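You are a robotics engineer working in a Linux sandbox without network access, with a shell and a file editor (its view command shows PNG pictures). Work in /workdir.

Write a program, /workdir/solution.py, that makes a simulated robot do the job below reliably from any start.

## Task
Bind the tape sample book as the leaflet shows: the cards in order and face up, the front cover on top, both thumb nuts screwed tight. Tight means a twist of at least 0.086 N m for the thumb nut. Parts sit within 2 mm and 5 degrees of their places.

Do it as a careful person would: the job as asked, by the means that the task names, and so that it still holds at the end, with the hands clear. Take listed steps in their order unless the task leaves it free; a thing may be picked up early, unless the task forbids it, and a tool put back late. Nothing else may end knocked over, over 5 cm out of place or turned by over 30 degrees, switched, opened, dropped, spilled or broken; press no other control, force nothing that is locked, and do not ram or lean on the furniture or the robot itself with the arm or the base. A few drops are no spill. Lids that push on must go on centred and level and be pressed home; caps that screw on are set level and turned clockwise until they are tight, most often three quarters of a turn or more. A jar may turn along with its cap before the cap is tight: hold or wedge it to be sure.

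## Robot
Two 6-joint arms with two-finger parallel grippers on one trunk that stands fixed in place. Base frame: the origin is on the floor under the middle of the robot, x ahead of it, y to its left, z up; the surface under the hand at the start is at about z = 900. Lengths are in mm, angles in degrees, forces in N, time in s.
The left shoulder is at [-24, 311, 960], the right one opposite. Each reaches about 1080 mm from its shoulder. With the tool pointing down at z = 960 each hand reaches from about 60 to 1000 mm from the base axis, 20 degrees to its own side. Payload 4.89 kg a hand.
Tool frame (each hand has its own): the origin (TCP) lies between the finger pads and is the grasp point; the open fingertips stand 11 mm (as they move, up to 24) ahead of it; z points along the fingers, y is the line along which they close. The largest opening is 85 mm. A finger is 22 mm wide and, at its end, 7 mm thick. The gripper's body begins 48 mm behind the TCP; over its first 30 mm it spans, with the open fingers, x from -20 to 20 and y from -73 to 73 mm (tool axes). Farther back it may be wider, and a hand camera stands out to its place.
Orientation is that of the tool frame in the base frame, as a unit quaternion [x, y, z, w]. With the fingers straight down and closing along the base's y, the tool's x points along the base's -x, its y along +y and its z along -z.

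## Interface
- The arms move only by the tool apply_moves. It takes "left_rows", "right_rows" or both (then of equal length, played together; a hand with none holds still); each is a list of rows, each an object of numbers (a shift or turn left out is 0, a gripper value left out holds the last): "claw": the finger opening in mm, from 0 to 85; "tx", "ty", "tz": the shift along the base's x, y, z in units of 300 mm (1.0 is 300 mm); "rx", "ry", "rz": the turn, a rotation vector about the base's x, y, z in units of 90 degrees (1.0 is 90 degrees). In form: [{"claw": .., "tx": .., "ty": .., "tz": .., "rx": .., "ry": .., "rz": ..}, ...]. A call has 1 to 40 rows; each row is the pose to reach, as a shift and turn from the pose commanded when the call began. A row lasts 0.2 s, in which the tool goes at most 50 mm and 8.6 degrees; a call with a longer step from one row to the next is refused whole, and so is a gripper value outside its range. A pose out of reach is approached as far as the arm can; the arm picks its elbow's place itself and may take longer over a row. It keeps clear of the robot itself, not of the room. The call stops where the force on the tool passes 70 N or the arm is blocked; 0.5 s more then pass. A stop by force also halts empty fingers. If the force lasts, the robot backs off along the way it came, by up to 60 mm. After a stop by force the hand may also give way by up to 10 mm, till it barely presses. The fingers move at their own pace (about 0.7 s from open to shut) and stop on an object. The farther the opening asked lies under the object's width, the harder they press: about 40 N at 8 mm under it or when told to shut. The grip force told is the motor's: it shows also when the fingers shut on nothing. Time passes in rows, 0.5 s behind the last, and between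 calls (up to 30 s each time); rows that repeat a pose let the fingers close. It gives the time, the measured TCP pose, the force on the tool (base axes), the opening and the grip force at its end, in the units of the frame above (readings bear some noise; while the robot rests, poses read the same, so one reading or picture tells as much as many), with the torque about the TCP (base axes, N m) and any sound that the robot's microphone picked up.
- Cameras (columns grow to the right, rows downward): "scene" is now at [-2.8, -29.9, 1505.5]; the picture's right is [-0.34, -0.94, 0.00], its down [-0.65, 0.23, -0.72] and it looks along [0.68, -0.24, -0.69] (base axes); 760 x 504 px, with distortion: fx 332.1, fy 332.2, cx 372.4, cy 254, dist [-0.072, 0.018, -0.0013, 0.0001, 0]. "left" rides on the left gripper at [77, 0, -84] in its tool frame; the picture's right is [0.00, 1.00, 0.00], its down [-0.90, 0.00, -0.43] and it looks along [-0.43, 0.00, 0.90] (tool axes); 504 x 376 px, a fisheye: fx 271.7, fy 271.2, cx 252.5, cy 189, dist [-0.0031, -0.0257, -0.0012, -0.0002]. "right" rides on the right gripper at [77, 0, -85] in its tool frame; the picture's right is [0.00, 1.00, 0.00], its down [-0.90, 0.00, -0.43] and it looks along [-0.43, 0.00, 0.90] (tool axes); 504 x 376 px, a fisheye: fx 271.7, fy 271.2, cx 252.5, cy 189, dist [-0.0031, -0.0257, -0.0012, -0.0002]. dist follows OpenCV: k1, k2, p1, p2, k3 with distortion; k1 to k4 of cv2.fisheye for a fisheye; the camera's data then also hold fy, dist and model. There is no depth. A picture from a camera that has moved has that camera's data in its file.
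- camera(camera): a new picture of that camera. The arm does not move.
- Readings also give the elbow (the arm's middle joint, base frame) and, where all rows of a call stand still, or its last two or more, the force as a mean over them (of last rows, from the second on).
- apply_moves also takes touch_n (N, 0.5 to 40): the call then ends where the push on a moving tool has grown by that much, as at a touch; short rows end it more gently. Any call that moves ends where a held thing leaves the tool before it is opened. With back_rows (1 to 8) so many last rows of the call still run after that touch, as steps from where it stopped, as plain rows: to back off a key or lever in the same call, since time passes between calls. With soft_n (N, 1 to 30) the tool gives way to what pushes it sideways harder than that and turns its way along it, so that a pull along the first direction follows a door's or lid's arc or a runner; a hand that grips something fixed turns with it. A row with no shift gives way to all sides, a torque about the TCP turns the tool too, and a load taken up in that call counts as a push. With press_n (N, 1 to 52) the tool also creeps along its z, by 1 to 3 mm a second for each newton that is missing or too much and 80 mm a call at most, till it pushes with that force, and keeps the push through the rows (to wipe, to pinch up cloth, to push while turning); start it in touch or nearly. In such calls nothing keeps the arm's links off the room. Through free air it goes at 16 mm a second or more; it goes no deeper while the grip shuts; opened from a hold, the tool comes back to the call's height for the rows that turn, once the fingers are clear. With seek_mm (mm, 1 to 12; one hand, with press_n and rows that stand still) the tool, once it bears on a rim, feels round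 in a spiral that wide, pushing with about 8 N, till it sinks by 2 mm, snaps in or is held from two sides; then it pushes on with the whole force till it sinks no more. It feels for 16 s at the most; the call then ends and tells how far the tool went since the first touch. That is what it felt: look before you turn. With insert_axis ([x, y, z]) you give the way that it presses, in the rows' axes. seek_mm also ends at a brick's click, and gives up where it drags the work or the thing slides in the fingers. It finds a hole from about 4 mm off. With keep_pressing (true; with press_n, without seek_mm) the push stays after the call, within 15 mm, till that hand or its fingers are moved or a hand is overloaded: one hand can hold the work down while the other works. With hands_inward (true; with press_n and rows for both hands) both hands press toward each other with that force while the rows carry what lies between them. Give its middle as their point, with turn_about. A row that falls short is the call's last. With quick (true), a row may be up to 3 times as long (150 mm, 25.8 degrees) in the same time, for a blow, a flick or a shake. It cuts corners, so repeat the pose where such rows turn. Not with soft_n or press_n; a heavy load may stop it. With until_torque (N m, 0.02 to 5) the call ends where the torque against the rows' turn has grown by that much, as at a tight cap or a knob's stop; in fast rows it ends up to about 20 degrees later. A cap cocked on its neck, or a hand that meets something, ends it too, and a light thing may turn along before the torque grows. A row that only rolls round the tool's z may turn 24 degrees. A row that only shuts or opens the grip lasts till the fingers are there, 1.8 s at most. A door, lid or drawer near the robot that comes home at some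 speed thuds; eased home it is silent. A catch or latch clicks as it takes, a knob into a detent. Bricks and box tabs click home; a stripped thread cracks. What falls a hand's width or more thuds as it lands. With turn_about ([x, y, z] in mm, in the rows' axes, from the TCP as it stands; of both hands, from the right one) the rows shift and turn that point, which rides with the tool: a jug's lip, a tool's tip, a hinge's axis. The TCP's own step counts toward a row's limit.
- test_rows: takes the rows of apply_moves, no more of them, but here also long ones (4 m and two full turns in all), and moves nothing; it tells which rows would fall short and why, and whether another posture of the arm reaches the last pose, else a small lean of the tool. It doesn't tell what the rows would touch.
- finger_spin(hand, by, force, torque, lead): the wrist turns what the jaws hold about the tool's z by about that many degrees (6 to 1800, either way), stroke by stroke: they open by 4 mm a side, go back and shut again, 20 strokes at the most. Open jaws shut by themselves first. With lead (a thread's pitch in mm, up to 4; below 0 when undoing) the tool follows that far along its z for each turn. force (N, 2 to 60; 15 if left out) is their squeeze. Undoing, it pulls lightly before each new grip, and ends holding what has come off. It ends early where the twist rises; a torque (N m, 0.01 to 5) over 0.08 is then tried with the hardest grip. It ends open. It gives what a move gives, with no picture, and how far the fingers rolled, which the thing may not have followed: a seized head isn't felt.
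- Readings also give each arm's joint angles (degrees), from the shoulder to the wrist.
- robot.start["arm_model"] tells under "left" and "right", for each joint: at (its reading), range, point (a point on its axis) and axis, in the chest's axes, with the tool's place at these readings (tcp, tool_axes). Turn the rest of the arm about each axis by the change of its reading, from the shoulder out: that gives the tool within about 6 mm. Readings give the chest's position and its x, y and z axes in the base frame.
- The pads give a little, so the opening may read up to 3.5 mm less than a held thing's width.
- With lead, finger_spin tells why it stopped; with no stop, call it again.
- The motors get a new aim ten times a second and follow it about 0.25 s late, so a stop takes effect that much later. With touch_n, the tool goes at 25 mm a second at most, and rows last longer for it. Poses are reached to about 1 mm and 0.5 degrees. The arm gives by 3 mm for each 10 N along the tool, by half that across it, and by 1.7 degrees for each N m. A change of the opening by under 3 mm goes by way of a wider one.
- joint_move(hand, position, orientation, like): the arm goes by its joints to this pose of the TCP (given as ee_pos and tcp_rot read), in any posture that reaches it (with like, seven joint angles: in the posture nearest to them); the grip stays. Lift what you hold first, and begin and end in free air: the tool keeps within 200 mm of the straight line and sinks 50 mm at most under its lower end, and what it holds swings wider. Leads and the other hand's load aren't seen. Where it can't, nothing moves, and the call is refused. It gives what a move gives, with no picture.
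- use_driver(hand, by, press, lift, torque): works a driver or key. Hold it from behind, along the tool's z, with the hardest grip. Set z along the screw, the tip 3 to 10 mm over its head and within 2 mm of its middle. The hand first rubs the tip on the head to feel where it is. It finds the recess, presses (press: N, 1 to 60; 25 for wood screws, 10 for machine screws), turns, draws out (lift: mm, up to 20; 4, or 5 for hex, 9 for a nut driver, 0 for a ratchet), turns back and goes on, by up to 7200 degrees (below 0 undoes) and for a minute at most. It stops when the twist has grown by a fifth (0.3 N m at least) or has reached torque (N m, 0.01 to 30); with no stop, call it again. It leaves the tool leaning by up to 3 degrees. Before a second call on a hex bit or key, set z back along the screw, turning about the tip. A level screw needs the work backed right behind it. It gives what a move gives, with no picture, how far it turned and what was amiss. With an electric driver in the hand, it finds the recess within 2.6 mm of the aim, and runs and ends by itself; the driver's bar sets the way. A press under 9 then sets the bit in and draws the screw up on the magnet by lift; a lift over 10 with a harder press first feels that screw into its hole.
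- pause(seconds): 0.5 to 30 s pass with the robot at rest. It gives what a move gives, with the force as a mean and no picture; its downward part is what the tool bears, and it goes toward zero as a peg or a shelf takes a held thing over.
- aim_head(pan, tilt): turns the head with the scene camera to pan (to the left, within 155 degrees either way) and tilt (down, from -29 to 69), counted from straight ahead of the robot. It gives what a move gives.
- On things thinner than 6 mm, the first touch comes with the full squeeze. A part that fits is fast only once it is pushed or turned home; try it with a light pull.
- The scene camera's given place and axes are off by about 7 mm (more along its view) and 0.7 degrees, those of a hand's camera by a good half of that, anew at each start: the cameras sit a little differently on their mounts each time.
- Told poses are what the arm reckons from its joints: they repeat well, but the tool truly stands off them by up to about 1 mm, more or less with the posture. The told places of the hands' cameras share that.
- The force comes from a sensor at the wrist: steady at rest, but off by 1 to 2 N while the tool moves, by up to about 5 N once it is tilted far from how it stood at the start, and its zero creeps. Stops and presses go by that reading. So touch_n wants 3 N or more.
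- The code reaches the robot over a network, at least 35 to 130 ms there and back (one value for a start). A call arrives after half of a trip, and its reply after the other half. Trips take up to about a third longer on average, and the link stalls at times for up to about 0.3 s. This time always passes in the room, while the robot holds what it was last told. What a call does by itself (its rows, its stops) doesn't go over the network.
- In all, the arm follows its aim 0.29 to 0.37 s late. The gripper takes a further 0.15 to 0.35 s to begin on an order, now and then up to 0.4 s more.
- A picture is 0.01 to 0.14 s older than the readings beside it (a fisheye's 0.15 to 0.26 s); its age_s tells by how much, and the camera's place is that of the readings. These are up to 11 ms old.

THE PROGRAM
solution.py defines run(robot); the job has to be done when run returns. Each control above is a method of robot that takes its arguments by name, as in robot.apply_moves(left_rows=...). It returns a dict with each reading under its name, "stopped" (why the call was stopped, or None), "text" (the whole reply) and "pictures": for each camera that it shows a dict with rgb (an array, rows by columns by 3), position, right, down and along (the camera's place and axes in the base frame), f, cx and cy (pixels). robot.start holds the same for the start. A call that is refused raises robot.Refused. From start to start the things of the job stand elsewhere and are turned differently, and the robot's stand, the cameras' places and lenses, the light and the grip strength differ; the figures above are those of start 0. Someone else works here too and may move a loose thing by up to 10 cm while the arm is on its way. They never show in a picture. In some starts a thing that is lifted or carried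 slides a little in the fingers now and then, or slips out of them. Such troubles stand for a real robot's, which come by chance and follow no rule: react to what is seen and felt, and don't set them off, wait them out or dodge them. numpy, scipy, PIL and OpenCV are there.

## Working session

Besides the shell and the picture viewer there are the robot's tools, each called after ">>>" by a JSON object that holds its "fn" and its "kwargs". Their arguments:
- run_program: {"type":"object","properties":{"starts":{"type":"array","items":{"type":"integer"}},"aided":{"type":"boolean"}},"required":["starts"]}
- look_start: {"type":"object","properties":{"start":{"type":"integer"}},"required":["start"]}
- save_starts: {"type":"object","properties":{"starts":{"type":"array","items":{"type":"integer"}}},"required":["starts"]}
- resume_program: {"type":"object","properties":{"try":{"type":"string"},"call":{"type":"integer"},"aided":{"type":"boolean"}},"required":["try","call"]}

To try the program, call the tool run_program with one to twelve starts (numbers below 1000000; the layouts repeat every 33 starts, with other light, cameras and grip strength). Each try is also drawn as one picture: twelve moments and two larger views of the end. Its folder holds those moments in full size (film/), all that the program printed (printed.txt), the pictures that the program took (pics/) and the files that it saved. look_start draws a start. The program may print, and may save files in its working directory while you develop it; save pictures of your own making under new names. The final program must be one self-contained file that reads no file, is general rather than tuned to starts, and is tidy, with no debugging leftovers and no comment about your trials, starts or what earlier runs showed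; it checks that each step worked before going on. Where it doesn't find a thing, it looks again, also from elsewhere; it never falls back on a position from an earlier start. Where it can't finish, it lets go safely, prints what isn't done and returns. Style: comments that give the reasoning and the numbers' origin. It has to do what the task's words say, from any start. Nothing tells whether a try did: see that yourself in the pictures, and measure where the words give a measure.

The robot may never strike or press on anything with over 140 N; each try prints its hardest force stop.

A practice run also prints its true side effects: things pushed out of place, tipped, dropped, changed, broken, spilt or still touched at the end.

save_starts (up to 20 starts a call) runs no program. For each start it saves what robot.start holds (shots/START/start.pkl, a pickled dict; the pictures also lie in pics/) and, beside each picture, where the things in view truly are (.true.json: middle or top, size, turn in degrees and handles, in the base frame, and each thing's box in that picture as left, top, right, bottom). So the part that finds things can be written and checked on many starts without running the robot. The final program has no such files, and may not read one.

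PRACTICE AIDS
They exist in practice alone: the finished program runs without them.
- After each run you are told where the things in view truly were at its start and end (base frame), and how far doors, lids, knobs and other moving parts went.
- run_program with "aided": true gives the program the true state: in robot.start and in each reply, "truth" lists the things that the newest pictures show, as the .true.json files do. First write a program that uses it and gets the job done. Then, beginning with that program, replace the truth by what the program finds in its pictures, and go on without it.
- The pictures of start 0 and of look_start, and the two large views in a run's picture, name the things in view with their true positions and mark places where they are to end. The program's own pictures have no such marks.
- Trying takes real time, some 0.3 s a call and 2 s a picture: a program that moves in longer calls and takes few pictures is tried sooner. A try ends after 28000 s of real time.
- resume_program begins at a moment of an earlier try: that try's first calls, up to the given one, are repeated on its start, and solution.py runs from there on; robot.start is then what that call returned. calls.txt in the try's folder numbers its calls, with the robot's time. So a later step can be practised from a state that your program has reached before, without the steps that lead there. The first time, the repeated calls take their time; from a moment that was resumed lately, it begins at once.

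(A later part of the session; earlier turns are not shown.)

```bash
cd /workdir; cat src/20_vision.py
```

```text
# --------------------------------------------------------------------------
# Pictures
# --------------------------------------------------------------------------
# Colours as (log R/G, log B/G) less the same of the table's wood. Taken so, they
# stay within about 0.1 whatever the light, the shadows and the colour cast.
HUES = {"wood": (0.0, 0.0), "grey": (-0.25, 0.50), "red": (0.80, 0.38), "orange": (0.38, -0.23),
        "yellow": (0.0, -0.58), "green": (-0.75, -0.19), "purple": (0.13, 1.08),
        "pink": (0.31, 0.59), "blue": (-0.51, 0.99), "navy": (-0.39, 0.77)}
HUE_SPREAD = 0.13
# Both covers and the blue card count as one colour; their print tells them apart.
BLUISH = ("back", "front", "blue")


def tone_table(strength):
    """The camera squeezes highlights, which pales them; this table undoes that."""
    value = np.arange(256) / 255.0
    linear = np.where(value < 0.04045, value / 12.92, ((value + 0.055) / 1.055) ** 2.4)
    return ((linear / (1.0 - strength * linear) + 0.004) ** (1 / 2.2)).astype(np.float32)


# At 0.7 shade scales all channels alike; at 0.4 the blur of an edge is even on both sides.
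HUE_TONE, EDGE_TONE = tone_table(0.7), tone_table(0.4)
CLIPPED = np.log(HUE_TONE[254])


def hue_of(logs):
    return logs[..., [0, 2]] - logs[..., [1]]


def sample(image, pixels):
    pixels = pixels.astype(np.float32)
    rows = pixels.reshape(-1, pixels.shape[-2], 2)
    values = cv2.remap(image, rows[..., 0], rows[..., 1], cv2.INTER_LINEAR)
    return values.reshape(pixels.shape[:-1] + image.shape[2:])


class Optics:
    """What all pictures of the hand camera share: the error of its told place (shift, turn)
    and lens (focal length and bend in percent, centre in pixels), and the wood's hue."""

    def __init__(self):
        self.error = np.zeros(10)
        self.wood = None


class View:
    """One picture of the hand camera, with the tool's pose and opening at that moment."""

    def __init__(self, picture, tool, opening, optics):
        axes = np.array([picture["right"], picture["down"], picture["along"]], float).T
        # The picture's own position stands about 1 mm off the TCP's readings, which the moves
        # go by. So the camera is placed from the TCP, at its told mount (camera axes here).
        self.told = pose(tool[:3, 3] + axes @ (0.0, -33.2, -109.1), Rotation.from_matrix(axes).as_matrix())
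        self.focal = np.array([picture["f"], picture["fy"]], float)
        self.centre = np.array([picture["cx"], picture["cy"]], float)
        self.dist = np.array(picture["dist"], float)
        self.tool, self.opening, self.optics = tool, opening, optics
        rgb = np.asarray(picture["rgb"], np.uint8)
        smooth, self.mixing = (cv2.GaussianBlur(tone[rgb], (0, 0), 0.7) for tone in (HUE_TONE, EDGE_TONE))
        self.logs = np.minimum(np.log(smooth), CLIPPED)
        self.free = self._free_of_hand()
        self._chances = None

    def eye(self):
        return (self.told @ nudge(self.optics.error))[:3, 3]

    def project(self, points, error=None):
        """Pixels of points in the base frame, by OpenCV's fisheye model."""
        error = self.optics.error if error is None else error
        camera = self.told @ nudge(error)
        seen = (points - camera[:3, 3]) @ camera[:3, :3]
        radius = np.hypot(seen[..., 0], seen[..., 1]) + 1e-9
        angle = np.arctan2(radius, seen[..., 2])
        square, k = angle ** 2, self.dist
        bent = angle * (1 + square * (k[0] + error[7] / 100 + square * (k[1] + square * (k[2] + square * k[3]))))
        focal = self.focal * (1 + error[6] / 100)
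        return seen[..., :2] * (bent / radius)[..., None] * focal + self.centre + error[8:10]

    def _free_of_hand(self):
        """1 where the picture shows the room, 0 on the gripper and outside the lens circle."""
        height, width = self.logs.shape[:2]
        free = np.zeros((height, width), np.uint8)
        cv2.circle(free, tuple(int(c) for c in self.centre), 262, 1, -1)
        free[:2], free[-2:], free[:, :2], free[:, -2:] = 0, 0, 0, 0
        half, tip = self.opening / 2, finger_reach(self.opening)
        # Each part is the hull of its sections (half size in x, y from, y to, z), tool axes.
        parts = [[(10, y, y + 10, -48), (24, y, y + 10, -80)] for y in range(-40, 40, 10)]
        for side in (-1, 1):
            knuckle = (14, side * (half - 1), side * (half + 32), tip - 42)
            parts.append([(11, side * half, side * (half + 8), tip), (11, side * half, side * (half + 14), tip - 38)])
            parts.append([knuckle, (20, side * (half - 1), side * (half + 8), tip - 46), (20, side * 11, side * 50, -56)])
        hand = np.zeros_like(free)
        for sections in parts:
            corners = [(sign * x, y, z) for x, *ys, z in sections for y in ys for sign in (-1, 1)]
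            pixels = self.project(place(self.tool, corners)).round().astype(np.int32)
            cv2.fillConvexPoly(hand, cv2.convexHull(pixels), 1)
        free[cv2.dilate(hand, np.ones((11, 11), np.uint8)) > 0] = 0
        return free.astype(np.float32)

    def without(self, rim):
        """This view, less what the points of rim enclose (a thing in the hand)."""
        hidden = np.zeros(self.free.shape, np.uint8)
        cv2.fillConvexPoly(hidden, cv2.convexHull(self.project(rim).round().astype(np.int32)), 1)
        other = copy.copy(self)
        other.free = self.free * (cv2.dilate(hidden, np.ones((9, 9), np.uint8)) == 0)
        return other

    def shows(self, points):
        return sample(self.free, self.project(points)) > 0.99

    def off(self, colour):
        """For each pixel, how far its hue is off this colour's, and by how much that colour's strongest
        channel would overflow there. Its weakest one, the last to clip, tells the brightness."""
        shares = np.insert(self.optics.wood + HUES[colour], 1, 0.0).astype(np.float32)
        expected = self.logs[..., [shares.argmin()]] + (shares - shares.min())
        return hue_of(self.logs - np.minimum(expected, CLIPPED)), np.maximum(expected[..., shares.argmax()] - CLIPPED, 0)

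    def chance(self, colour):
        """For each pixel, how likely it has this colour (or that of this sheet)."""
        if self._chances is None:
            # The wood is the brightest thing about, so it may well be blown out where nothing else is.
            cost = np.stack([(off ** 2).sum(-1) / HUE_SPREAD ** 2 + (overflow / (0.6 if name == "wood" else 0.28)) ** 2
                             for name in HUES for off, overflow in [self.off(name)]]) / 2
            odds = np.exp(cost.min(0) - cost)
            self._chances = dict(zip(HUES, odds / odds.sum(0)))
            self._chances["bluish"] = self._chances["blue"] + self._chances["navy"]
        return self._chances["bluish" if colour in BLUISH else colour]


def wood_hue(views):
    """The commonest warm hue in a strip under the hand, of pixels that are neither dark nor clipped."""
    logs = np.concatenate([view.logs[:, 200:305][view.free[:, 200:305] > 0] for view in views])
    hues = hue_of(logs[(logs[:, 0] > np.log(HUE_TONE[140])) & (logs[:, 0] < np.log(HUE_TONE[251]))])
    hues = hues[hues[:, 1] < -0.25]
    mode = np.median(hues, axis=0)
    for radius in (0.3, 0.2, 0.15):
        mode = np.median(hues[np.linalg.norm(hues - mode, axis=1) < radius], axis=0)
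    return mode


def from_above(views, layer, points):
    """layer(view) drawn onto a level grid of points and averaged over the views.
    Also tells where any view saw the grid."""
    total, weight = np.zeros(points.shape[:2], np.float32), np.zeros(points.shape[:2], np.float32)
    for view in views:
        pixels = view.project(points)
        ray = view.eye() - points
        steepness = np.clip(ray[..., 2] / np.linalg.norm(ray, axis=-1), 0, 1)
        share = (sample(view.free, pixels) * steepness ** 4).astype(np.float32)
        total += share * sample(layer(view), pixels)
        weight += share
    return total / np.maximum(weight, 1e-4), weight > 0.01


# --------------------------------------------------------------------------
# Finding sheets: a template gives the rough place, the outline the exact one.
# --------------------------------------------------------------------------
def rough_sheets(views, name, window, z, count):
    """The best few places for a sheet of this colour at height z, within
    window = (x from, x to, y from, y to). The spine's side is still open."""
    step, rim = 2.5, 90.0
    xs, ys = np.arange(window[0] - rim, window[1] + rim, step), np.arange(window[2] - rim, window[3] + rim, step)
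    colour, _ = from_above(views, lambda view: view.chance(name), grid(xs, ys, z))
    cell = grid(np.arange(-rim, rim + 1, step), np.arange(-rim, rim + 1, step))
    best, best_yaw = np.full(colour.shape, -1.0, np.float32), np.zeros(colour.shape)
    for yaw in np.arange(0.0, 180.0, 5.0):
        local = np.abs(cell @ turn("z", yaw))
        outside = np.maximum(local[..., 0] - HALF_LENGTH, local[..., 1] - HALF_WIDTH)
        # The print pales the middle of a sheet, so its border counts most.
        inner = np.where(outside < -7, 0.3, 1.0) * (outside < 0)
        around = (outside > 2) & (outside < 10)
        score = cv2.filter2D(colour, -1, (inner / inner.sum() - around / around.sum()).astype(np.float32))
        best_yaw[score > best] = yaw
        best = np.maximum(best, score)
    margin = int(rim / step)
    best[:margin], best[-margin:], best[:, :margin], best[:, -margin:] = -1, -1, -1, -1
    found = []
    while len(found) < count and best.max() > 0.15:
        row, column = np.unravel_index(best.argmax(), best.shape)
        found.append(lying(xs[column], ys[row], z, best_yaw[row, column]))
        cv2.circle(best, (int(column), int(row)), int(40 / step), -1.0, -1)
    return found


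def outline(name):
    """Points on a sheet's top edge and their outward normals, clear of corners and tab."""
    points = []
    for x in np.arange(-69.0, 70.0, 3.0):
        points.append((x, HALF_WIDTH, 0, 0, 1, 0))
        if abs(x - TAB_X.get(name, 999)) > TAB_HALF + 3:
            points.append((x, -HALF_WIDTH, 0, 0, -1, 0))
    for y, side in itertools.product(np.arange(-21.0, 22.0, 2.0), (-1, 1)):
        points.append((side * HALF_LENGTH, y, 0, side, 0, 0))
    points = np.array(points, float)
    return points[:, :3], points[:, 3:]


class Edges:
    """Where one view shows the outline of a sheet that lies about at frame (within reach mm)."""

    def __init__(self, view, name, frame, reach):
        points, normals = outline(name)
        pixels = view.project(place(frame, points))
        along = view.project(place(frame, points + np.cross(normals, (0, 0, 1)))) - pixels
        along /= np.linalg.norm(along, axis=1, keepdims=True)
        across = along[:, ::-1] * (1, -1)
        scale = ((view.project(place(frame, points + normals)) - pixels) * across).sum(1)
        across *= np.sign(scale)[:, None]
        # A side face in view is a dimmer strip of the same colour. It moves the edge
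        # outward by about a third of its width and makes it less sure.
        side = np.maximum(((view.project(place(frame, points - (0, 0, THICK[name]))) - pixels) * across).sum(1), 0)
        points[side > 0, 2] = -THICK[name] / 3
        pixels += across * side[:, None] / 3

        def profile(image, offsets):
            lines = pixels[:, None] + offsets[..., None] * across[:, None]
            return sum(sample(image, lines + shift * along[:, None]) for shift in (-1, 0, 1)) / 3

        # First, to a pixel or so: where the sheet's colour ends.
        limit = np.maximum(np.abs(scale) * reach, 2.0)
        offsets = np.arange(-np.ceil(limit.max()), np.ceil(limit.max()) + 0.1, 0.5)
        inside, outside = (sum(profile(view.chance(name), offsets + sign * d) for d in (1, 2, 3)) / 3 for sign in (-1, 1))
        step = np.where(np.abs(offsets) <= limit[:, None], inside - outside, 0)
        rough = offsets[step.argmax(1)][:, None]
        near = np.arange(-4.0, 4.1, 0.5)
        self.visible = int((profile(view.free, near[None]) > 0.99).all(1).sum())
        found = (step.max(1) > 0.3) & (profile(view.free, rough + near) > 0.99).all(1)

        # Then exactly: mix the channels so that what lies beyond the edge cancels, lit or
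        # shaded. What is left is the sheet alone, and its steepest fall is the edge.
        light = profile(view.mixing, rough + near).astype(float)
        own, beyond = light[:, near <= -2.5].mean(1), light[:, near >= 2]
        clutter = np.einsum("nsi,nsj->nij", beyond, beyond) / beyond.shape[1]
        clutter += (0.05 * np.linalg.norm(own, axis=1) + 0.003)[:, None, None] ** 2 * np.eye(3)
        mix = np.linalg.solve(clutter, own[..., None])[..., 0]
        sheet = np.einsum("nsi,ni->ns", light, mix) / ((own * mix).sum(1, keepdims=True) + 1e-9)
        fall = sheet[:, :-2] - sheet[:, 2:]
        best = fall[:, 2:-2].argmax(1) + 2
        left, middle, right = (fall[np.arange(len(fall)), best + i] for i in (-1, 0, 1))
        found &= (middle >= np.maximum(left, right)) & (middle > 0.12)
        offset = rough[:, 0] + near[best + 1] + 0.25 * (left - right) / np.minimum(left - 2 * middle + right, -1e-9)
        self.view, self.points, self.normals, self.across = view, points[found], normals[found], across[found]
        self.pixels = (pixels + offset[:, None] * across)[found]
        self.trust = 1 / np.hypot(1.0, 0.7 * side[found])

    def misses(self, frame, swell, error=None):
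        """Pixels by which the outline of a sheet at frame misses these edges, weighted by
        trust. Blur makes a sheet look larger or smaller all round, by swell pixels."""
        miss = self.view.project(place(frame, self.points), error) - self.pixels
        return ((miss * self.across).sum(1) + swell) * self.trust


class Fit:
    """A sheet's pose fitted to its outline in some views. slack tells how far its height (mm)
    and tilt (degrees) may be expected to differ from the guess, reach how far off the guess is."""

    def __init__(self, views, name, guess, slack=(10.0, 8.0), reach=5.0):
        self.name, self.frame = name, guess
        spread = np.array([30.0, 30.0, slack[0], slack[1], slack[1], 15.0, 0.15])
        values = np.zeros(7)
        for search in (reach, reach * 0.6, reach * 0.3, 1.0):
            self.edges = [Edges(view, name, self.frame, search) for view in views]
            soft = max(0.4, search / 3)

            def residuals(v):
                miss = np.concatenate([edges.misses(guess @ nudge(v), v[6]) for edges in self.edges])
                # Cauchy's loss keeps false edges from pulling; half a pixel is the noise.
                return np.r_[np.sign(miss) * soft * np.sqrt(np.log1p((miss / soft) ** 2)) / 0.5, v / spread]

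            values = least_squares(residuals, values, max_nfev=15).x
            self.frame = guess @ nudge(values)
        close = [np.abs(edges.misses(self.frame, values[6])) < 1.0 for edges in self.edges]
        normals = np.concatenate([edges.normals[c] for edges, c in zip(self.edges, close)])
        self.share = len(normals) / max(1, sum(edges.visible for edges in self.edges))
        self.sides = [int((normals @ n > 0.5).sum()) for n in ((1, 0, 0), (-1, 0, 0), (0, 1, 0), (0, -1, 0))]
        # Most of what is in view must agree. Three sides fix the place; with all four, it is this sheet whole.
        self.good = self.share > 0.55 and min(max(self.sides[:2]), *self.sides[2:]) >= 4
        self.whole = self.good and min(self.sides) >= 4


def print_contrast(views, frame, xs):
    """How much paler a sheet is near its fore-edge than near its spine, over these xs. The
    print lies off the middle, so this is above zero only for the right face, rightly turned."""
    steps = []
    for view in views:
        palest = view.logs.min(axis=2) - view.logs.max(axis=2)
        fore, spine = (place(frame, grid(xs, side * np.arange(12.0, 19.0, 2.0))) for side in (-1, 1))
        step = sample(palest, view.project(fore)).mean(0) - sample(palest, view.project(spine)).mean(0)
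        steps.extend(step[view.shows(fore).all(0) & view.shows(spine).all(0)])
    return float(np.median(steps)) if len(steps) >= 4 else 0.0


def post_evidence(views, frame):
    """The share of the posts' length that differs from what lies beside it in the picture."""
    hits = []
    for view, foot in itertools.product(views, place(frame, POSTS)):
        axis = np.array([(foot[0], foot[1], z) for z in np.arange(TABLE_Z + 8, POST_TOP, 2.0)])
        aside = np.cross(foot - view.eye(), (0, 0, 1))
        aside *= 5.5 / (np.linalg.norm(aside) + 1e-9)
        middle, left, right = (sample(view.logs, view.project(axis + s * aside)) for s in (0, -1, 1))
        odd = np.minimum(np.linalg.norm(middle - left, axis=1), np.linalg.norm(middle - right, axis=1))
        hits.extend(odd[view.shows(axis)] > 0.2)
    return float(np.mean(hits)) if hits else 0.0


HALF_TURN = pose(axes=turn("z", 180))


def identify(views, name, frame):
    """frame turned so that its y points to the spine, if the sheet there is this one, face up."""
    middle, ends = np.arange(-35.0, 36.0, 2.5), np.r_[-66.0:-53.0:2.0, 54.0:67.0:2.0]
    pale = print_contrast(views, frame, middle)
    if name == "back":
        posts = [post_evidence(views, side) for side in (frame, frame @ HALF_TURN)]
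        if abs(pale) > 0.1 or abs(posts[0] - posts[1]) < 0.15:
            return None
        return frame if posts[0] > posts[1] else frame @ HALF_TURN
    if abs(pale) < 0.06:
        return None
    frame = frame if pale > 0 else frame @ HALF_TURN
    if name in BLUISH:
        # The front cover's label leaves its ends bare; a card's print runs all along.
        labelled = print_contrast(views, frame, ends) < 0.3 * abs(pale)
        if labelled != (name == "front"):
            return None
    return frame


def find_sheet(views, name, window, heights):
    """The pose of this sheet within window, lying face up at about one of the heights, or None."""
    for z in heights:
        for guess in rough_sheets(views, name, window, z, 4 if name in BLUISH else 2):
            # The view that shows most of the sheet, and most steeply, is the one to trust.
            rim = place(guess, outline(name)[0])
            ranked = sorted(views, key=lambda v: np.linalg.norm(v.eye() - guess[:3, 3]) / (v.shows(rim).mean() + 0.01) ** 3)
            for view in ranked[:2]:
                fit = Fit([view], name, guess, reach=7.0)
                frame = identify([view], name, fit.frame) if fit.whole else None
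                if frame is not None:
                    fit = Fit([view], name, frame, reach=2.0)
                    if fit.whole:
                        return fit.frame
    return None


def calibrate(optics, views, sheets):
    """Sets the camera's error from views of sheets (name: rough pose) that lie still and level.
    Turning the hand between views shows where the camera sits about the tool's axis; the
    sheets' known size and height give the rest. Returns the mean miss in pixels."""
    sightings = []
    for (name, frame), view in itertools.product(sheets.items(), views):
        if view.shows(place(frame, outline(name)[0])).mean() > 0.7:
            fit = Fit([view], name, frame, slack=(4.0, 1.0), reach=9.0)
            if fit.whole:
                sightings.append((list(sheets).index(name), fit.edges[0]))
    frames = list(sheets.values())
    # Expected errors: the mount's as told, the lens's a guess. Each sheet may shift and turn.
    spread = np.r_[4, 4, 4, 0.4, 0.4, 0.4, 0.4, 0.2, 1, 1, np.tile([20, 20, 0.2, 5, 0.5], len(frames))]

    def misses(values):
        moved = [(f @ lying(*v[:4]), v[4]) for f, v in zip(frames, values[10:].reshape(-1, 5))]
        return np.concatenate([edges.misses(*moved[i], values[:10]) for i, edges in sightings])

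    if len(sightings) < 4:
        return np.inf
    values = np.r_[optics.error, np.zeros(5 * len(frames))]
    for soft in (3.0, 0.5):
        # Neighbouring edge points err together, so they count as if their noise were 2 pixels.
        values = least_squares(lambda v: np.r_[misses(v), 2.0 * v / spread], values, loss="soft_l1", f_scale=soft,
                               x_scale=spread, max_nfev=25).x
    optics.error = values[:10]
    return float(np.abs(misses(values)).mean())


def find_leaflet(views, window):
    """The line (y, x from, x to) on which the leaflet stands to the right of the parts, or None.
    Its white lower margin is the first long run of paper met from the left."""
    step = 4.0
    xs, ys = np.arange(window[0], window[1], step), np.arange(window[3], window[2] - 150, -step)
    paper, _ = from_above(views, lambda view: view.chance("grey"), grid(xs, ys, TABLE_Z))
    # It may stand a few degrees askew, so look through a band 24 mm deep.
    paper = cv2.dilate((paper > 0.6).astype(np.uint8), np.ones((6, 5), np.uint8), anchor=(2, 0))
    for y, row in zip(ys, paper):
        runs = np.flatnonzero(np.diff(np.r_[0, row, 0])).reshape(-1, 2)
        for first, last in runs:
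            if (last - first) * step > 350:
                return y - 12.0, xs[first], xs[last - 1]
    return None


# --------------------------------------------------------------------------
# Finding nuts. A nut's frame lies in the middle of its underside, z up.
# --------------------------------------------------------------------------
def brass(view):
    """Brass is a deeper yellow than the wood, by 0.2 to 0.6 on this scale."""
    off, _ = view.off("wood")
    return 0.5 * off[..., 0] - off[..., 1]


def rough_nuts(views, window):
    """Places within window where a disc of a nut's size stands out, the clearest first."""
    step = 1.5
    points = grid(np.arange(window[0], window[1], step), np.arange(window[2], window[3], step), TABLE_Z + 9.0)
    # A glare turns the top white, so any hue counts that is not the wood's.
    odd, _ = from_above(views, lambda view: np.clip(np.abs(brass(view)) / 0.3, 0, 1), points)
    radius = np.linalg.norm(grid(np.arange(-21.0, 22.0, step), np.arange(-21.0, 22.0, step)), axis=-1)
    disc, ring = radius < NUT_RADIUS - 2, (radius > NUT_RADIUS + 5) & (radius < NUT_RADIUS + 11)
    score = cv2.filter2D(odd, -1, (disc / disc.sum() - ring / ring.sum()).astype(np.float32))
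    found = []
    while len(found) < 30 and score.max() > 0.25:
        row, column = np.unravel_index(score.argmax(), score.shape)
        found.append(lying(*points[row, column, :2], TABLE_Z, 0.0))
        cv2.circle(score, (int(column), int(row)), int(16 / step), -1.0, -1)
    return found


class NutFit:
    """A nut's place fitted to its silhouette in one view. Its height and tilt stay as guessed."""

    def __init__(self, view, guess, reach=5.0):
        angles = np.radians(np.arange(0.0, 360.0, 6.0))
        normals = np.column_stack([np.cos(angles), np.sin(angles)])
        rims = np.vstack([np.column_stack([NUT_RADIUS * normals, np.full(len(angles), z)]) for z in (NUT_COLLAR, NUT_HEIGHT)])
        image, self.frame = brass(view), guess
        for search in (reach, reach / 2, 1.2, 1.2):
            # The silhouette's point for each direction in the picture is the farthest of both rims.
            pixels = view.project(place(self.frame, rims))
            pixels = pixels[(normals @ pixels.T).argmax(1)]
            middle, *moved = view.project(place(self.frame, (0, 0, NUT_HEIGHT / 2)) + np.array([(0, 0, 0), (1, 0, 0), (0, 1, 0)]))
            per_mm = (np.array(moved) - middle).T
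            limit = search * np.linalg.norm(per_mm, axis=0).mean()
            offsets = np.arange(-limit, limit + 0.01, 0.25)

            def profile(layer, shift):
                return sample(layer, pixels[:, None] + (offsets + shift)[:, None] * normals[:, None])

            fall = profile(image, -1.0) + profile(image, -2.0) - profile(image, 1.0) - profile(image, 2.0)
            shown = sample(view.free, pixels[None])[0] > 0.99
            fall *= profile(view.free, 2.0) > 0.99
            offset, found = offsets[fall.argmax(1)], shown & (fall.max(1) > 0.12)
            # Unknowns: the shift in x and y, and the swell by blur (pixels, hardly one).
            rows = np.column_stack([normals @ per_mm, np.ones(len(normals))])
            values = least_squares(lambda v: np.r_[(rows @ v - offset)[found], v * (0.02, 0.02, 3.0)], np.zeros(3),
                                   loss="cauchy", f_scale=max(0.6, limit / 4)).x
            self.frame = shifted(self.frame, *values[:2])
        agree = found & (np.abs(rows @ values - offset) < 1.2)
        self.share = agree.sum() / max(shown.sum(), 1)
        self.good = agree.sum() >= 12 and self.share > 0.6
```

```bash
cd /workdir; cat src/30_arm.py src/40_plan.py
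```

```text
# --------------------------------------------------------------------------
# The arms
# --------------------------------------------------------------------------
DOWN = np.diag([-1.0, 1.0, -1.0])      # fingers down, camera on the robot's side
# From robot.start["arm_model"], for the right arm: the base joint's place, the wrist's offset to
# the left of the arm's plane, upper arm plus forearm, and the two wrist links.
ARM_BASE = np.array([60.0, -420.0, 960.0])
WRIST_OFFSET, ARM_LENGTH, WRIST_LINK, TOOL_LENGTH = 134.0, 817.0, 100.0, 242.0
ROLL_LIMIT = 175.0
# The shoulder's housing hangs level with the table top. With the base joint turned outward by
# 30 degrees it meets the edge of a table that stands as near as the robot's stand allows.
BASE_LIMIT = -28.0
# The fingertips travel at this height: over the posts with their nuts, and no higher.
TRAVEL_Z = POST_TOP + 18.0


class Trouble(Exception):
    """A step did not work; the message says why."""


def hand_boxes(opening):
    """One half of the hand (y above 0) as boxes in tool axes, each as two opposite corners:
    fingertip, finger, knuckle, links, body with wrist, camera."""
    half, tip = opening / 2, finger_reach(opening)
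    return np.array([[(-11, half, tip - 15), (11, half + 8, tip)],
                     [(-11, half, tip - 38), (11, half + 14, tip - 15)],
                     [(-20, 0, -78), (20, half + 32, tip - 38)],
                     [(-12, 0, -80), (12, max(half + 32, 62), -40)],
                     [(-40, 0, -290), (40, 40, -78)],
                     [(40, 0, -115), (100, 25, -65)]], float)


@functools.lru_cache(maxsize=64)
def hand_points(opening):
    """Points all over the hand, in tool axes."""
    shares = np.array(list(itertools.product((0, 1), (0, 1), np.linspace(0, 1, 5))))
    points = np.vstack([low + shares * (high - low) for low, high in hand_boxes(opening)])
    return np.vstack([points, points * (1, -1, 1)])


def hand_gap(tool, opening, points):
    """How near the hand at tool comes to any of these points."""
    local = place(inverse(tool), points)[:, None]
    local[..., 1] = np.abs(local[..., 1])
    boxes = hand_boxes(opening)
    outside = np.maximum(np.maximum(boxes[:, 0] - local, local - boxes[:, 1]), 0)
    return np.linalg.norm(outside, axis=-1).min(initial=np.inf)


def tip_height(tool, opening):
    """The height of the fingers' lowest corner; a finger is 22 mm wide and 7 mm thick."""
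    return (tool[2, 3] + finger_reach(opening) * tool[2, 2]
            - 11.0 * abs(tool[2, 0]) - (opening / 2 + 7.0) * abs(tool[2, 1]))


def tips_at(x, y, z, opening, yaw, lean=0.0, azimuth=0.0):
    """The tool's pose with the fingertips over (x, y) and their lowest corner at height z. The hand
    is turned from DOWN by yaw; then its wrist leans towards azimuth."""
    axes = turn("z", azimuth) @ turn("y", lean) @ turn("z", yaw - azimuth) @ DOWN
    tool = pose((x, y, z) - finger_reach(opening) * axes[:, 2], axes)
    return shifted(tool, z=z - tip_height(tool, opening))


class Hand:
    """One arm: where its tool is, where it may go, and its moves."""

    def __init__(self, robot, side):
        self.robot, self.side, self.leaflet = robot, side, None
        self.mirror = np.diag([1.0, 1.0 if side == "right" else -1.0, 1.0, 1.0])
        self._note(robot.start)

    def _note(self, reply, aim=None):
        """Takes the readings and returns why the call stopped. Rows count from the commanded
        pose (aim), which the tool misses by a chance 0.5 mm; so a reading corrects the aim by
        a quarter only, unless it is far off or the call was stopped."""
        def reading(name):
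            return reply[f"{self.side}_{name}"]

        self.tool = pose(reading("ee_pos"), Rotation.from_quat(reading("tcp_rot")).as_matrix())
        self.opening, self.force, self.moment = reading("grip_width"), reading("ft_force"), reading("moment")
        self.aim = self.tool
        if aim is not None and not reply["stopped"]:
            off = inverse(aim) @ self.tool
            shift, swing = off[:3, 3], rotvec(off[:3, :3])
            if np.linalg.norm(shift) < 2.0 and np.linalg.norm(swing) < 1.2:
                self.aim = aim @ nudge(np.r_[shift, swing] / 4)
        return reply["stopped"]

    def tip_z(self):
        return tip_height(self.tool, self.opening)

    # ---- where the arm can go --------------------------------------------
    def posture(self, tool):
        """For a tool pose: the base joint, the roll joint, and where the forearm ends.
        The left arm is worked out as the right one's mirror image."""
        tool = self.mirror @ tool @ self.mirror
        wrist = tool[:3, 3] - TOOL_LENGTH * tool[:3, 2]
        dx, dy = wrist[:2] - ARM_BASE[:2]
        base = np.arctan2(dy, dx) - np.arcsin(min(1.0, WRIST_OFFSET / np.hypot(dx, dy)))
        left = np.array([-np.sin(base), np.cos(base), 0.0])
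        link = np.cross(left, tool[:3, 2])
        link /= np.linalg.norm(link)
        roll = np.arctan2(np.cross(link, tool[:3, 0]) @ tool[:3, 2], link @ tool[:3, 0])
        return np.degrees(base), np.degrees(roll), wrist + WRIST_LINK * link - WRIST_OFFSET * left

    def can_be(self, tool, opening, spare=1.0):
        """Whether the arm reaches tool clear of its limits, the table's edge and the leaflet.
        Plans ask for more to spare than the moves that carry them out."""
        base, roll, forearm = self.posture(tool)
        if (base < BASE_LIMIT - 1 + spare or abs(roll) > ROLL_LIMIT - 1 - 2 * spare
                or np.linalg.norm(forearm - ARM_BASE) > ARM_LENGTH - 4 - 6 * spare):
            return False
        if self.leaflet is None:
            return True
        # The leaflet's face leans back by 36 degrees. The forearm's end is a ball of 70 mm.
        y, x_from, x_to = self.leaflet
        points = np.vstack([place(tool, hand_points(opening)), self.mirror[:3, :3] @ forearm])
        before = 0.81 * (points[:, 1] - y) + 0.59 * (points[:, 2] - TABLE_Z)
        beside = np.maximum(x_from - points[:, 0], points[:, 0] - x_to)
        gaps = np.hypot(np.maximum(before, 0), np.maximum(beside, 0))
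        return bool(min(gaps.min(), gaps[-1] - 70.0) > 3 + 3 * spare)

    def way(self, start, goal, step=40.0, swing=7.5):
        """Poses from start to goal, at most step mm and swing degrees apart, easing in and out.
        The roll goes the way that the wrist's stops allow, which may be the long one."""
        cross = np.cross(start[:3, 2], goal[:3, 2])
        lean = cross * np.arcsin(min(1.0, np.linalg.norm(cross))) / (np.linalg.norm(cross) + 1e-12)
        roll = yaw_of((cv2.Rodrigues(lean)[0] @ start[:3, :3]).T @ goal[:3, :3])
        (base0, roll0, _), (base1, roll1, _) = self.posture(start), self.posture(goal)
        by_joints = ((roll1 - base1) - (roll0 - base0)) * self.mirror[1, 1]
        roll = by_joints + wrap(roll - by_joints)
        shift = goal[:3, 3] - start[:3, 3]
        count = max(np.linalg.norm(shift) / step, np.hypot(np.degrees(np.linalg.norm(lean)), roll) / swing)
        strides = np.ones(max(1, int(np.ceil(count))))
        if len(strides) > 1:
            strides = np.r_[0.5, strides[1:], 0.5]
        return [pose(start[:3, 3] + t * shift, cv2.Rodrigues(t * lean)[0] @ start[:3, :3] @ turn("z", t * roll))
                for t in np.cumsum(strides) / strides.sum()]

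    def can_follow(self, frames, opening, spare=1.0):
        rolls = [self.posture(frame)[1] for frame in frames]
        return np.abs(np.diff(rolls)).max(initial=0) < 90 and all(self.can_be(f, opening, spare) for f in frames)

    # ---- moves -----------------------------------------------------------
    def play(self, frames, claw=None, **options):
        """Runs through these tool poses. Returns why it stopped early, or None."""
        # 20 rows turn by 150 degrees at most, so no rotation vector wraps round.
        for first in range(0, len(frames), 20):
            rows, part = [], frames[first:first + 20]
            for frame in part:
                values = np.r_[(frame[:3, 3] - self.aim[:3, 3]) / 300, rotvec(frame[:3, :3] @ self.aim[:3, :3].T) / 90]
                rows.append(dict(zip(("tx", "ty", "tz", "rx", "ry", "rz"), values.tolist())))
                if claw is not None:
                    rows[-1]["claw"] = float(claw)
            stopped = self._note(self.robot.apply_moves(**{f"{self.side}_rows": rows}, **options), part[-1])
            if stopped:
                return stopped
        return None

    def follow(self, frames, claw=None):
        """Plays poses through free air. It rests at the end, since pictures are 0.25 s old."""
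        stopped = self.play(frames + frames[-1:], claw)
        if stopped or np.linalg.norm(self.tool[:3, 3] - frames[-1][:3, 3]) > 14.0:
            raise Trouble(stopped or f"the {self.side} arm fell short")

    def move(self, goal, claw=None, step=40.0, swing=7.5):
        self.follow(self.way(self.aim, goal, step, swing), claw)

    def rise(self, by, step=15.0):
        self.move(shifted(self.aim, z=by), step=step)

    def lower(self, goal, step, force=4.0):
        """Goes down to goal, or until something bears; returns how far above goal it ends.
        The force reading is noisy in motion, so a touch counts when it comes twice at one height."""
        for _ in range(8):
            before = self.tool[2, 3]
            stopped = self.play(self.way(self.aim, goal, step), touch_n=force)
            if not stopped or before - self.tool[2, 3] < 0.6:
                break
        return self.tool[2, 3] - goal[2, 3]

    def set_claw(self, opening):
        self.play([self.aim] * 2, np.clip(opening, 0.0, 85.0))

    def travel(self, goal, claw=None, step=40.0):
        """Up to the travel height, across, and down to goal. A large turn is made well to the
        left of the leaflet, and as far left as the shoulder needs."""
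        opening = self.opening if claw is None else claw
        swing = np.linalg.norm(rotvec(self.aim[:3, :3].T @ goal[:3, :3]))
        if np.linalg.norm((goal - self.aim)[:2, 3]) < 4.0 and swing < 4.0:
            return self.move(goal, claw, step=15.0)

        def raised(tool):
            return shifted(tool, z=max(0.0, TRAVEL_Z - tip_height(tool, min(opening, self.opening))))

        start, end = raised(self.aim), raised(goal)
        routes = [[start, end]] if swing < 25 else []
        height = max(start[2, 3], end[2, 3]) + 5
        for left, near in itertools.product((0.0, 60.0, 120.0, 180.0), (end, start)):
            y = near[1, 3] if self.leaflet is None else max(near[1, 3], self.leaflet[0] + 110.0)
            hub = (np.clip(near[0, 3], 450.0, 750.0), y + left, height)
            routes.append([start, pose(hub, start[:3, :3]), pose(hub, end[:3, :3]), end])
        if start[2, 3] > self.aim[2, 3] + 1.0:
            self.move(start, step=15.0)
        for route in routes:
            stops = [self.aim] + route[1:] + [goal]
            legs = [self.way(a, b, step) for a, b in zip(stops, stops[1:]) if not np.allclose(a, b, atol=1e-6)]
            frames = [frame for leg in legs for frame in leg + leg[-1:]][:-1] or [goal]
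            if self.can_follow(frames, opening, spare=0.0):
                return self.follow(frames, claw)
        raise Trouble("there is no clear way for the arm")

    def press(self, depth):
        """Aims this much deeper than the surface that the tool touches; the arm's give makes the force."""
        goal = shifted(self.aim, z=-depth)
        if not self.play(self.way(self.aim, goal, step=2.5) + [goal]):
            self.aim = goal

    def spin(self, degrees, torque):
        """Turns a nut clockwise, following its thread. Returns why it stopped early, or None."""
        return self._note(self.robot.finger_spin(hand=self.side, by=degrees, force=15, torque=torque, lead=NUT_PITCH))

    def rest(self):
        """Stands still for a moment, which gives steady force readings."""
        self._note(self.robot.pause(seconds=0.6), self.aim)


# --------------------------------------------------------------------------
# Plans: how to take hold of things. Obstacles are clouds of points.
# --------------------------------------------------------------------------
CARRY_Z = TRAVEL_Z + 10.0       # of a carried sheet's top face; the fingertips are 4 to 10 mm under it
NUT_OPENING = 32.0              # 7 mm to spare on each side of a nut
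NUT_TIPS = 4.0                  # the fingertips hold a nut this far above its underside, by its head
FREE_STROKE, HELD_STROKE = 180, 120     # degrees: finger_spin's full stroke, and one that is asked for singly


def sheet_points(name, frame):
    body = grid(np.linspace(-HALF_LENGTH, HALF_LENGTH, 26), np.linspace(-HALF_WIDTH, HALF_WIDTH, 8)).reshape(-1, 3)
    tab = [(TAB_X[name] + x, -HALF_WIDTH - TAB_OUT, 0) for x in (-TAB_HALF, 0, TAB_HALF) if name in CARDS]
    return place(frame, np.vstack([body, *tab]))


def rail_points(frame):
    """The rest's two rails under a card that lies on it: 10 mm wide, and as long as the cards' spacing."""
    points = place(frame, grid((-57.0, -47.0, 47.0, 57.0), np.linspace(-44.0, 44.0, 12)).reshape(-1, 3))
    points[:, 2] = RAIL_TOP
    return points


def nut_points(frame):
    return place(frame, [turn("z", angle) @ (NUT_RADIUS, 0, NUT_HEIGHT) for angle in range(0, 360, 30)])


def fingers_fit(tool, opening, obstacles):
    """Whether the hand keeps off the table, and 3 mm aside of the obstacles. Fingertips may
    graze the top of a thing, as they must to pick a card off it."""
    return tip_height(tool, opening) > TABLE_Z - 0.8 and hand_gap(tool, opening, obstacles - (0, 0, 4.0)) > 3.0


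class Grip:
    """The fingers take a sheet by its long edges. flip tells at which end the camera is, pitch
    (degrees) how the hand leans along the sheet and along (mm) where the pads hold it. They
    reach 3 mm and more under it, or, where it lies flat on something, just to its underside."""

    def __init__(self, name, flip, pitch, along, shallow):
        axes = turn("y", pitch) @ turn("z", 0 if flip else 180) @ DOWN
        depth = THICK[name] + (0.5 if shallow else 3.0 + abs(pitch) / 12)
        # A leaning pad crosses the sheet's edge with one corner; lower is that corner's side.
        lower, slope, sunk = np.sign(pitch) or 1.0, np.tan(np.radians(abs(pitch))), depth - THICK[name] / 2
        half = (min(sunk / (slope + 1e-9), 22.0 * np.cos(np.radians(pitch))) + sunk * slope) / 2
        # The pad must bear on 10 mm of the edge, and clear the index tab or bear squarely on it.
        from_tab = abs(along - TAB_X.get(name, 999))
        on_tab = from_tab <= max(half - 5.0, 3.0)
        self.sound = half > 5.0 and (on_tab or from_tab >= TAB_HALF + half + 3.0)
        self.width = 2 * HALF_WIDTH + TAB_OUT * on_tab
        self.opening = self.width + 16.0
        corner = np.array([along + lower * (half - sunk * slope), -TAB_OUT / 2 * on_tab, -depth])
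        tip = corner - lower * 11.0 * turn("y", pitch)[:, 0]
        self.tool = pose(tip - finger_reach(self.width - 2) * axes[:, 2], axes)      # in the sheet's frame
        self.cost = abs(pitch) + abs(along) / 3 + 3 * on_tab + 2 * flip + 60 * shallow


@functools.lru_cache(maxsize=None)
def grips(name):
    """All sound grips on a sheet, the plainest first."""
    choices = itertools.product((0, 1), range(-36, 37, 3), range(-30, 31, 3), (False, True))
    return sorted((grip for grip in itertools.starmap(functools.partial(Grip, name), choices) if grip.sound),
                  key=lambda grip: grip.cost)


def usable_grips(hand, name, frame, obstacles, spare=1.0):
    """The grips with which the hand can pick up a sheet at frame, the plainest first."""
    for grip in grips(name):
        tool = frame @ grip.tool
        if (all(hand.can_be(t, grip.opening, spare) for t in (tool, at_height(frame, CARRY_Z) @ grip.tool))
                and all(fingers_fit(tool, opening, obstacles) for opening in (grip.width, grip.opening))):
            yield grip


def serves(hand, grip, name, book, spare=1.0):
    """Whether a sheet in this grip can be brought down on the book."""
    low, high = (at_height(book, z) @ grip.tool for z in (LEVEL[name] + 3.0, CARRY_Z))
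    camera_z = place(low, (77.0, 0.0, -85.0))[2]
    return camera_z > RAIL_TOP + 40.0 and hand.can_be(low, grip.opening, spare) and hand.can_be(high, grip.opening, spare)


def plan_rake(hand, frame, distance, obstacles):
    """Tool poses between which two fingertips, 60 mm apart, draw a card sideways to the robot's left.
    A hand that leans that way reaches nearer to the shoulder than one that grips."""
    left = frame[:3, 1] * np.sign(frame[1, 1])
    for lean in range(25, 51, 5):
        # The fingers' leading edge starts 10 mm short of the card; the camera is on the upper side.
        x, y, z = frame[:3, 3] - left * (HALF_WIDTH + 10.0 + 11.0 * np.cos(np.radians(lean)))
        start = tips_at(x, y, max(z - 6.0, TABLE_Z), 60.0, bearing(left), lean, bearing(left))
        end = shifted(start, *(left[:2] * (distance + 7.0)))
        if (all(hand.can_be(tool, 60.0) for tool in (start, end, shifted(start, z=TRAVEL_Z - z + 6.0)))
                and fingers_fit(start, 60.0, obstacles)):
            return start, end
    return None


def plan_slide(hand, book, obstacles, suits):
    """The shortest slide of the book to a pose that suits: the tool's pose at its start and its
    end, and the book's pose then. It keeps 8 mm from the obstacles, and right of their leftmost
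    one, beyond which the table ends."""
    def clear(frame):
        outside = np.abs(place(inverse(frame), obstacles)[:, :2]) - (HALF_LENGTH, HALF_WIDTH + TAB_OUT)
        return outside.max(axis=1).min() > 8.0

    shifts = itertools.product(range(-40, 41, 20), range(-20, 161, 20), range(-90, 91, 15))
    for dx, dy, dyaw in sorted(shifts, key=lambda s: np.hypot(s[0], s[1]) + abs(s[2]))[1:]:
        path = [shifted(book @ lying(0, 0, 0, t * dyaw), t * dx, t * dy) for t in np.linspace(0, 1, 9)]
        if sheet_points("back", path[-1])[:, 1].max() > obstacles[:, 1].max() + 25.0 or not all(map(clear, path[2:])):
            continue
        for flip in (180.0, 0.0):
            tools = [tips_at(*frame[:2, 3], TABLE_Z + 0.5, 2 * HALF_WIDTH, yaw_of(frame) + flip) for frame in path]
            if hand.can_follow(tools, 76.0) and fingers_fit(tools[0], 76.0, obstacles) and suits(path[-1]):
                return tools[0], tools[-1], path[-1]
    return None


def strokes(hand, book, post, stroke):
    """Ways to stand for turning the nut on a post: the hand's first yaw, and its poses over a stroke.
    finger_spin rolls clockwise from there, and up to 15 degrees more where it tightens."""
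    x, y, z = place(book, POSTS[post])
    for yaw in sorted(range(-180, 180, 15), key=lambda yaw: abs(yaw - 90)):
        tools = [tips_at(x, y, z + NUT_TIPS, 2 * NUT_RADIUS, yaw - a) for a in range(-15, stroke + 31, 15)]
        if hand.can_follow(tools, NUT_OPENING):
            yield yaw, tools


def plan_hold(right, left, book, post, spare=1.0):
    """Where the left fingertips press on the cover while the right hand turns the nut on this
    post, and the right hand's first yaw. The robot doesn't keep its hands apart, so the plan does:
    the left one presses on the far corner, leans away, and turns its slim side to the right one."""
    far, nut = -np.sign(POSTS[post, 0]), place(book, POSTS[post])
    corner, ways = place(book, (far * 60.0, -12.0, 0.0)), None
    # Beyond these slants from the book's length it would lean over the other nut or the right hand.
    for slant, lean in itertools.product(sorted(range(-105, 61, 15), key=abs), (35.0, 40.0)):
        towards = book[:3, :3] @ (turn("z", slant)[:, 0] * (far, 1, 1))
        away = corner + 50.0 * towards - nut
        tool = tips_at(*corner, 0.0, bearing(away) + 180.0, lean, bearing(towards))
        approach = [tool] + [shifted(tool, z=20.0) @ pose((0, 0, -back)) for back in (0, 40, 80, 120)]
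        if not left.can_follow(approach, 0.0, spare):
            continue
        ways = list(strokes(right, book, post, HELD_STROKE)) if ways is None else ways
        for yaw, tools in ways:
            swept = np.vstack([place(t, hand_points(NUT_OPENING)) for t in tools])
            if all(hand_gap(t, 0.0, swept) > 12.0 + 2 * spare for t in approach):
                return tool, yaw
    return None
```

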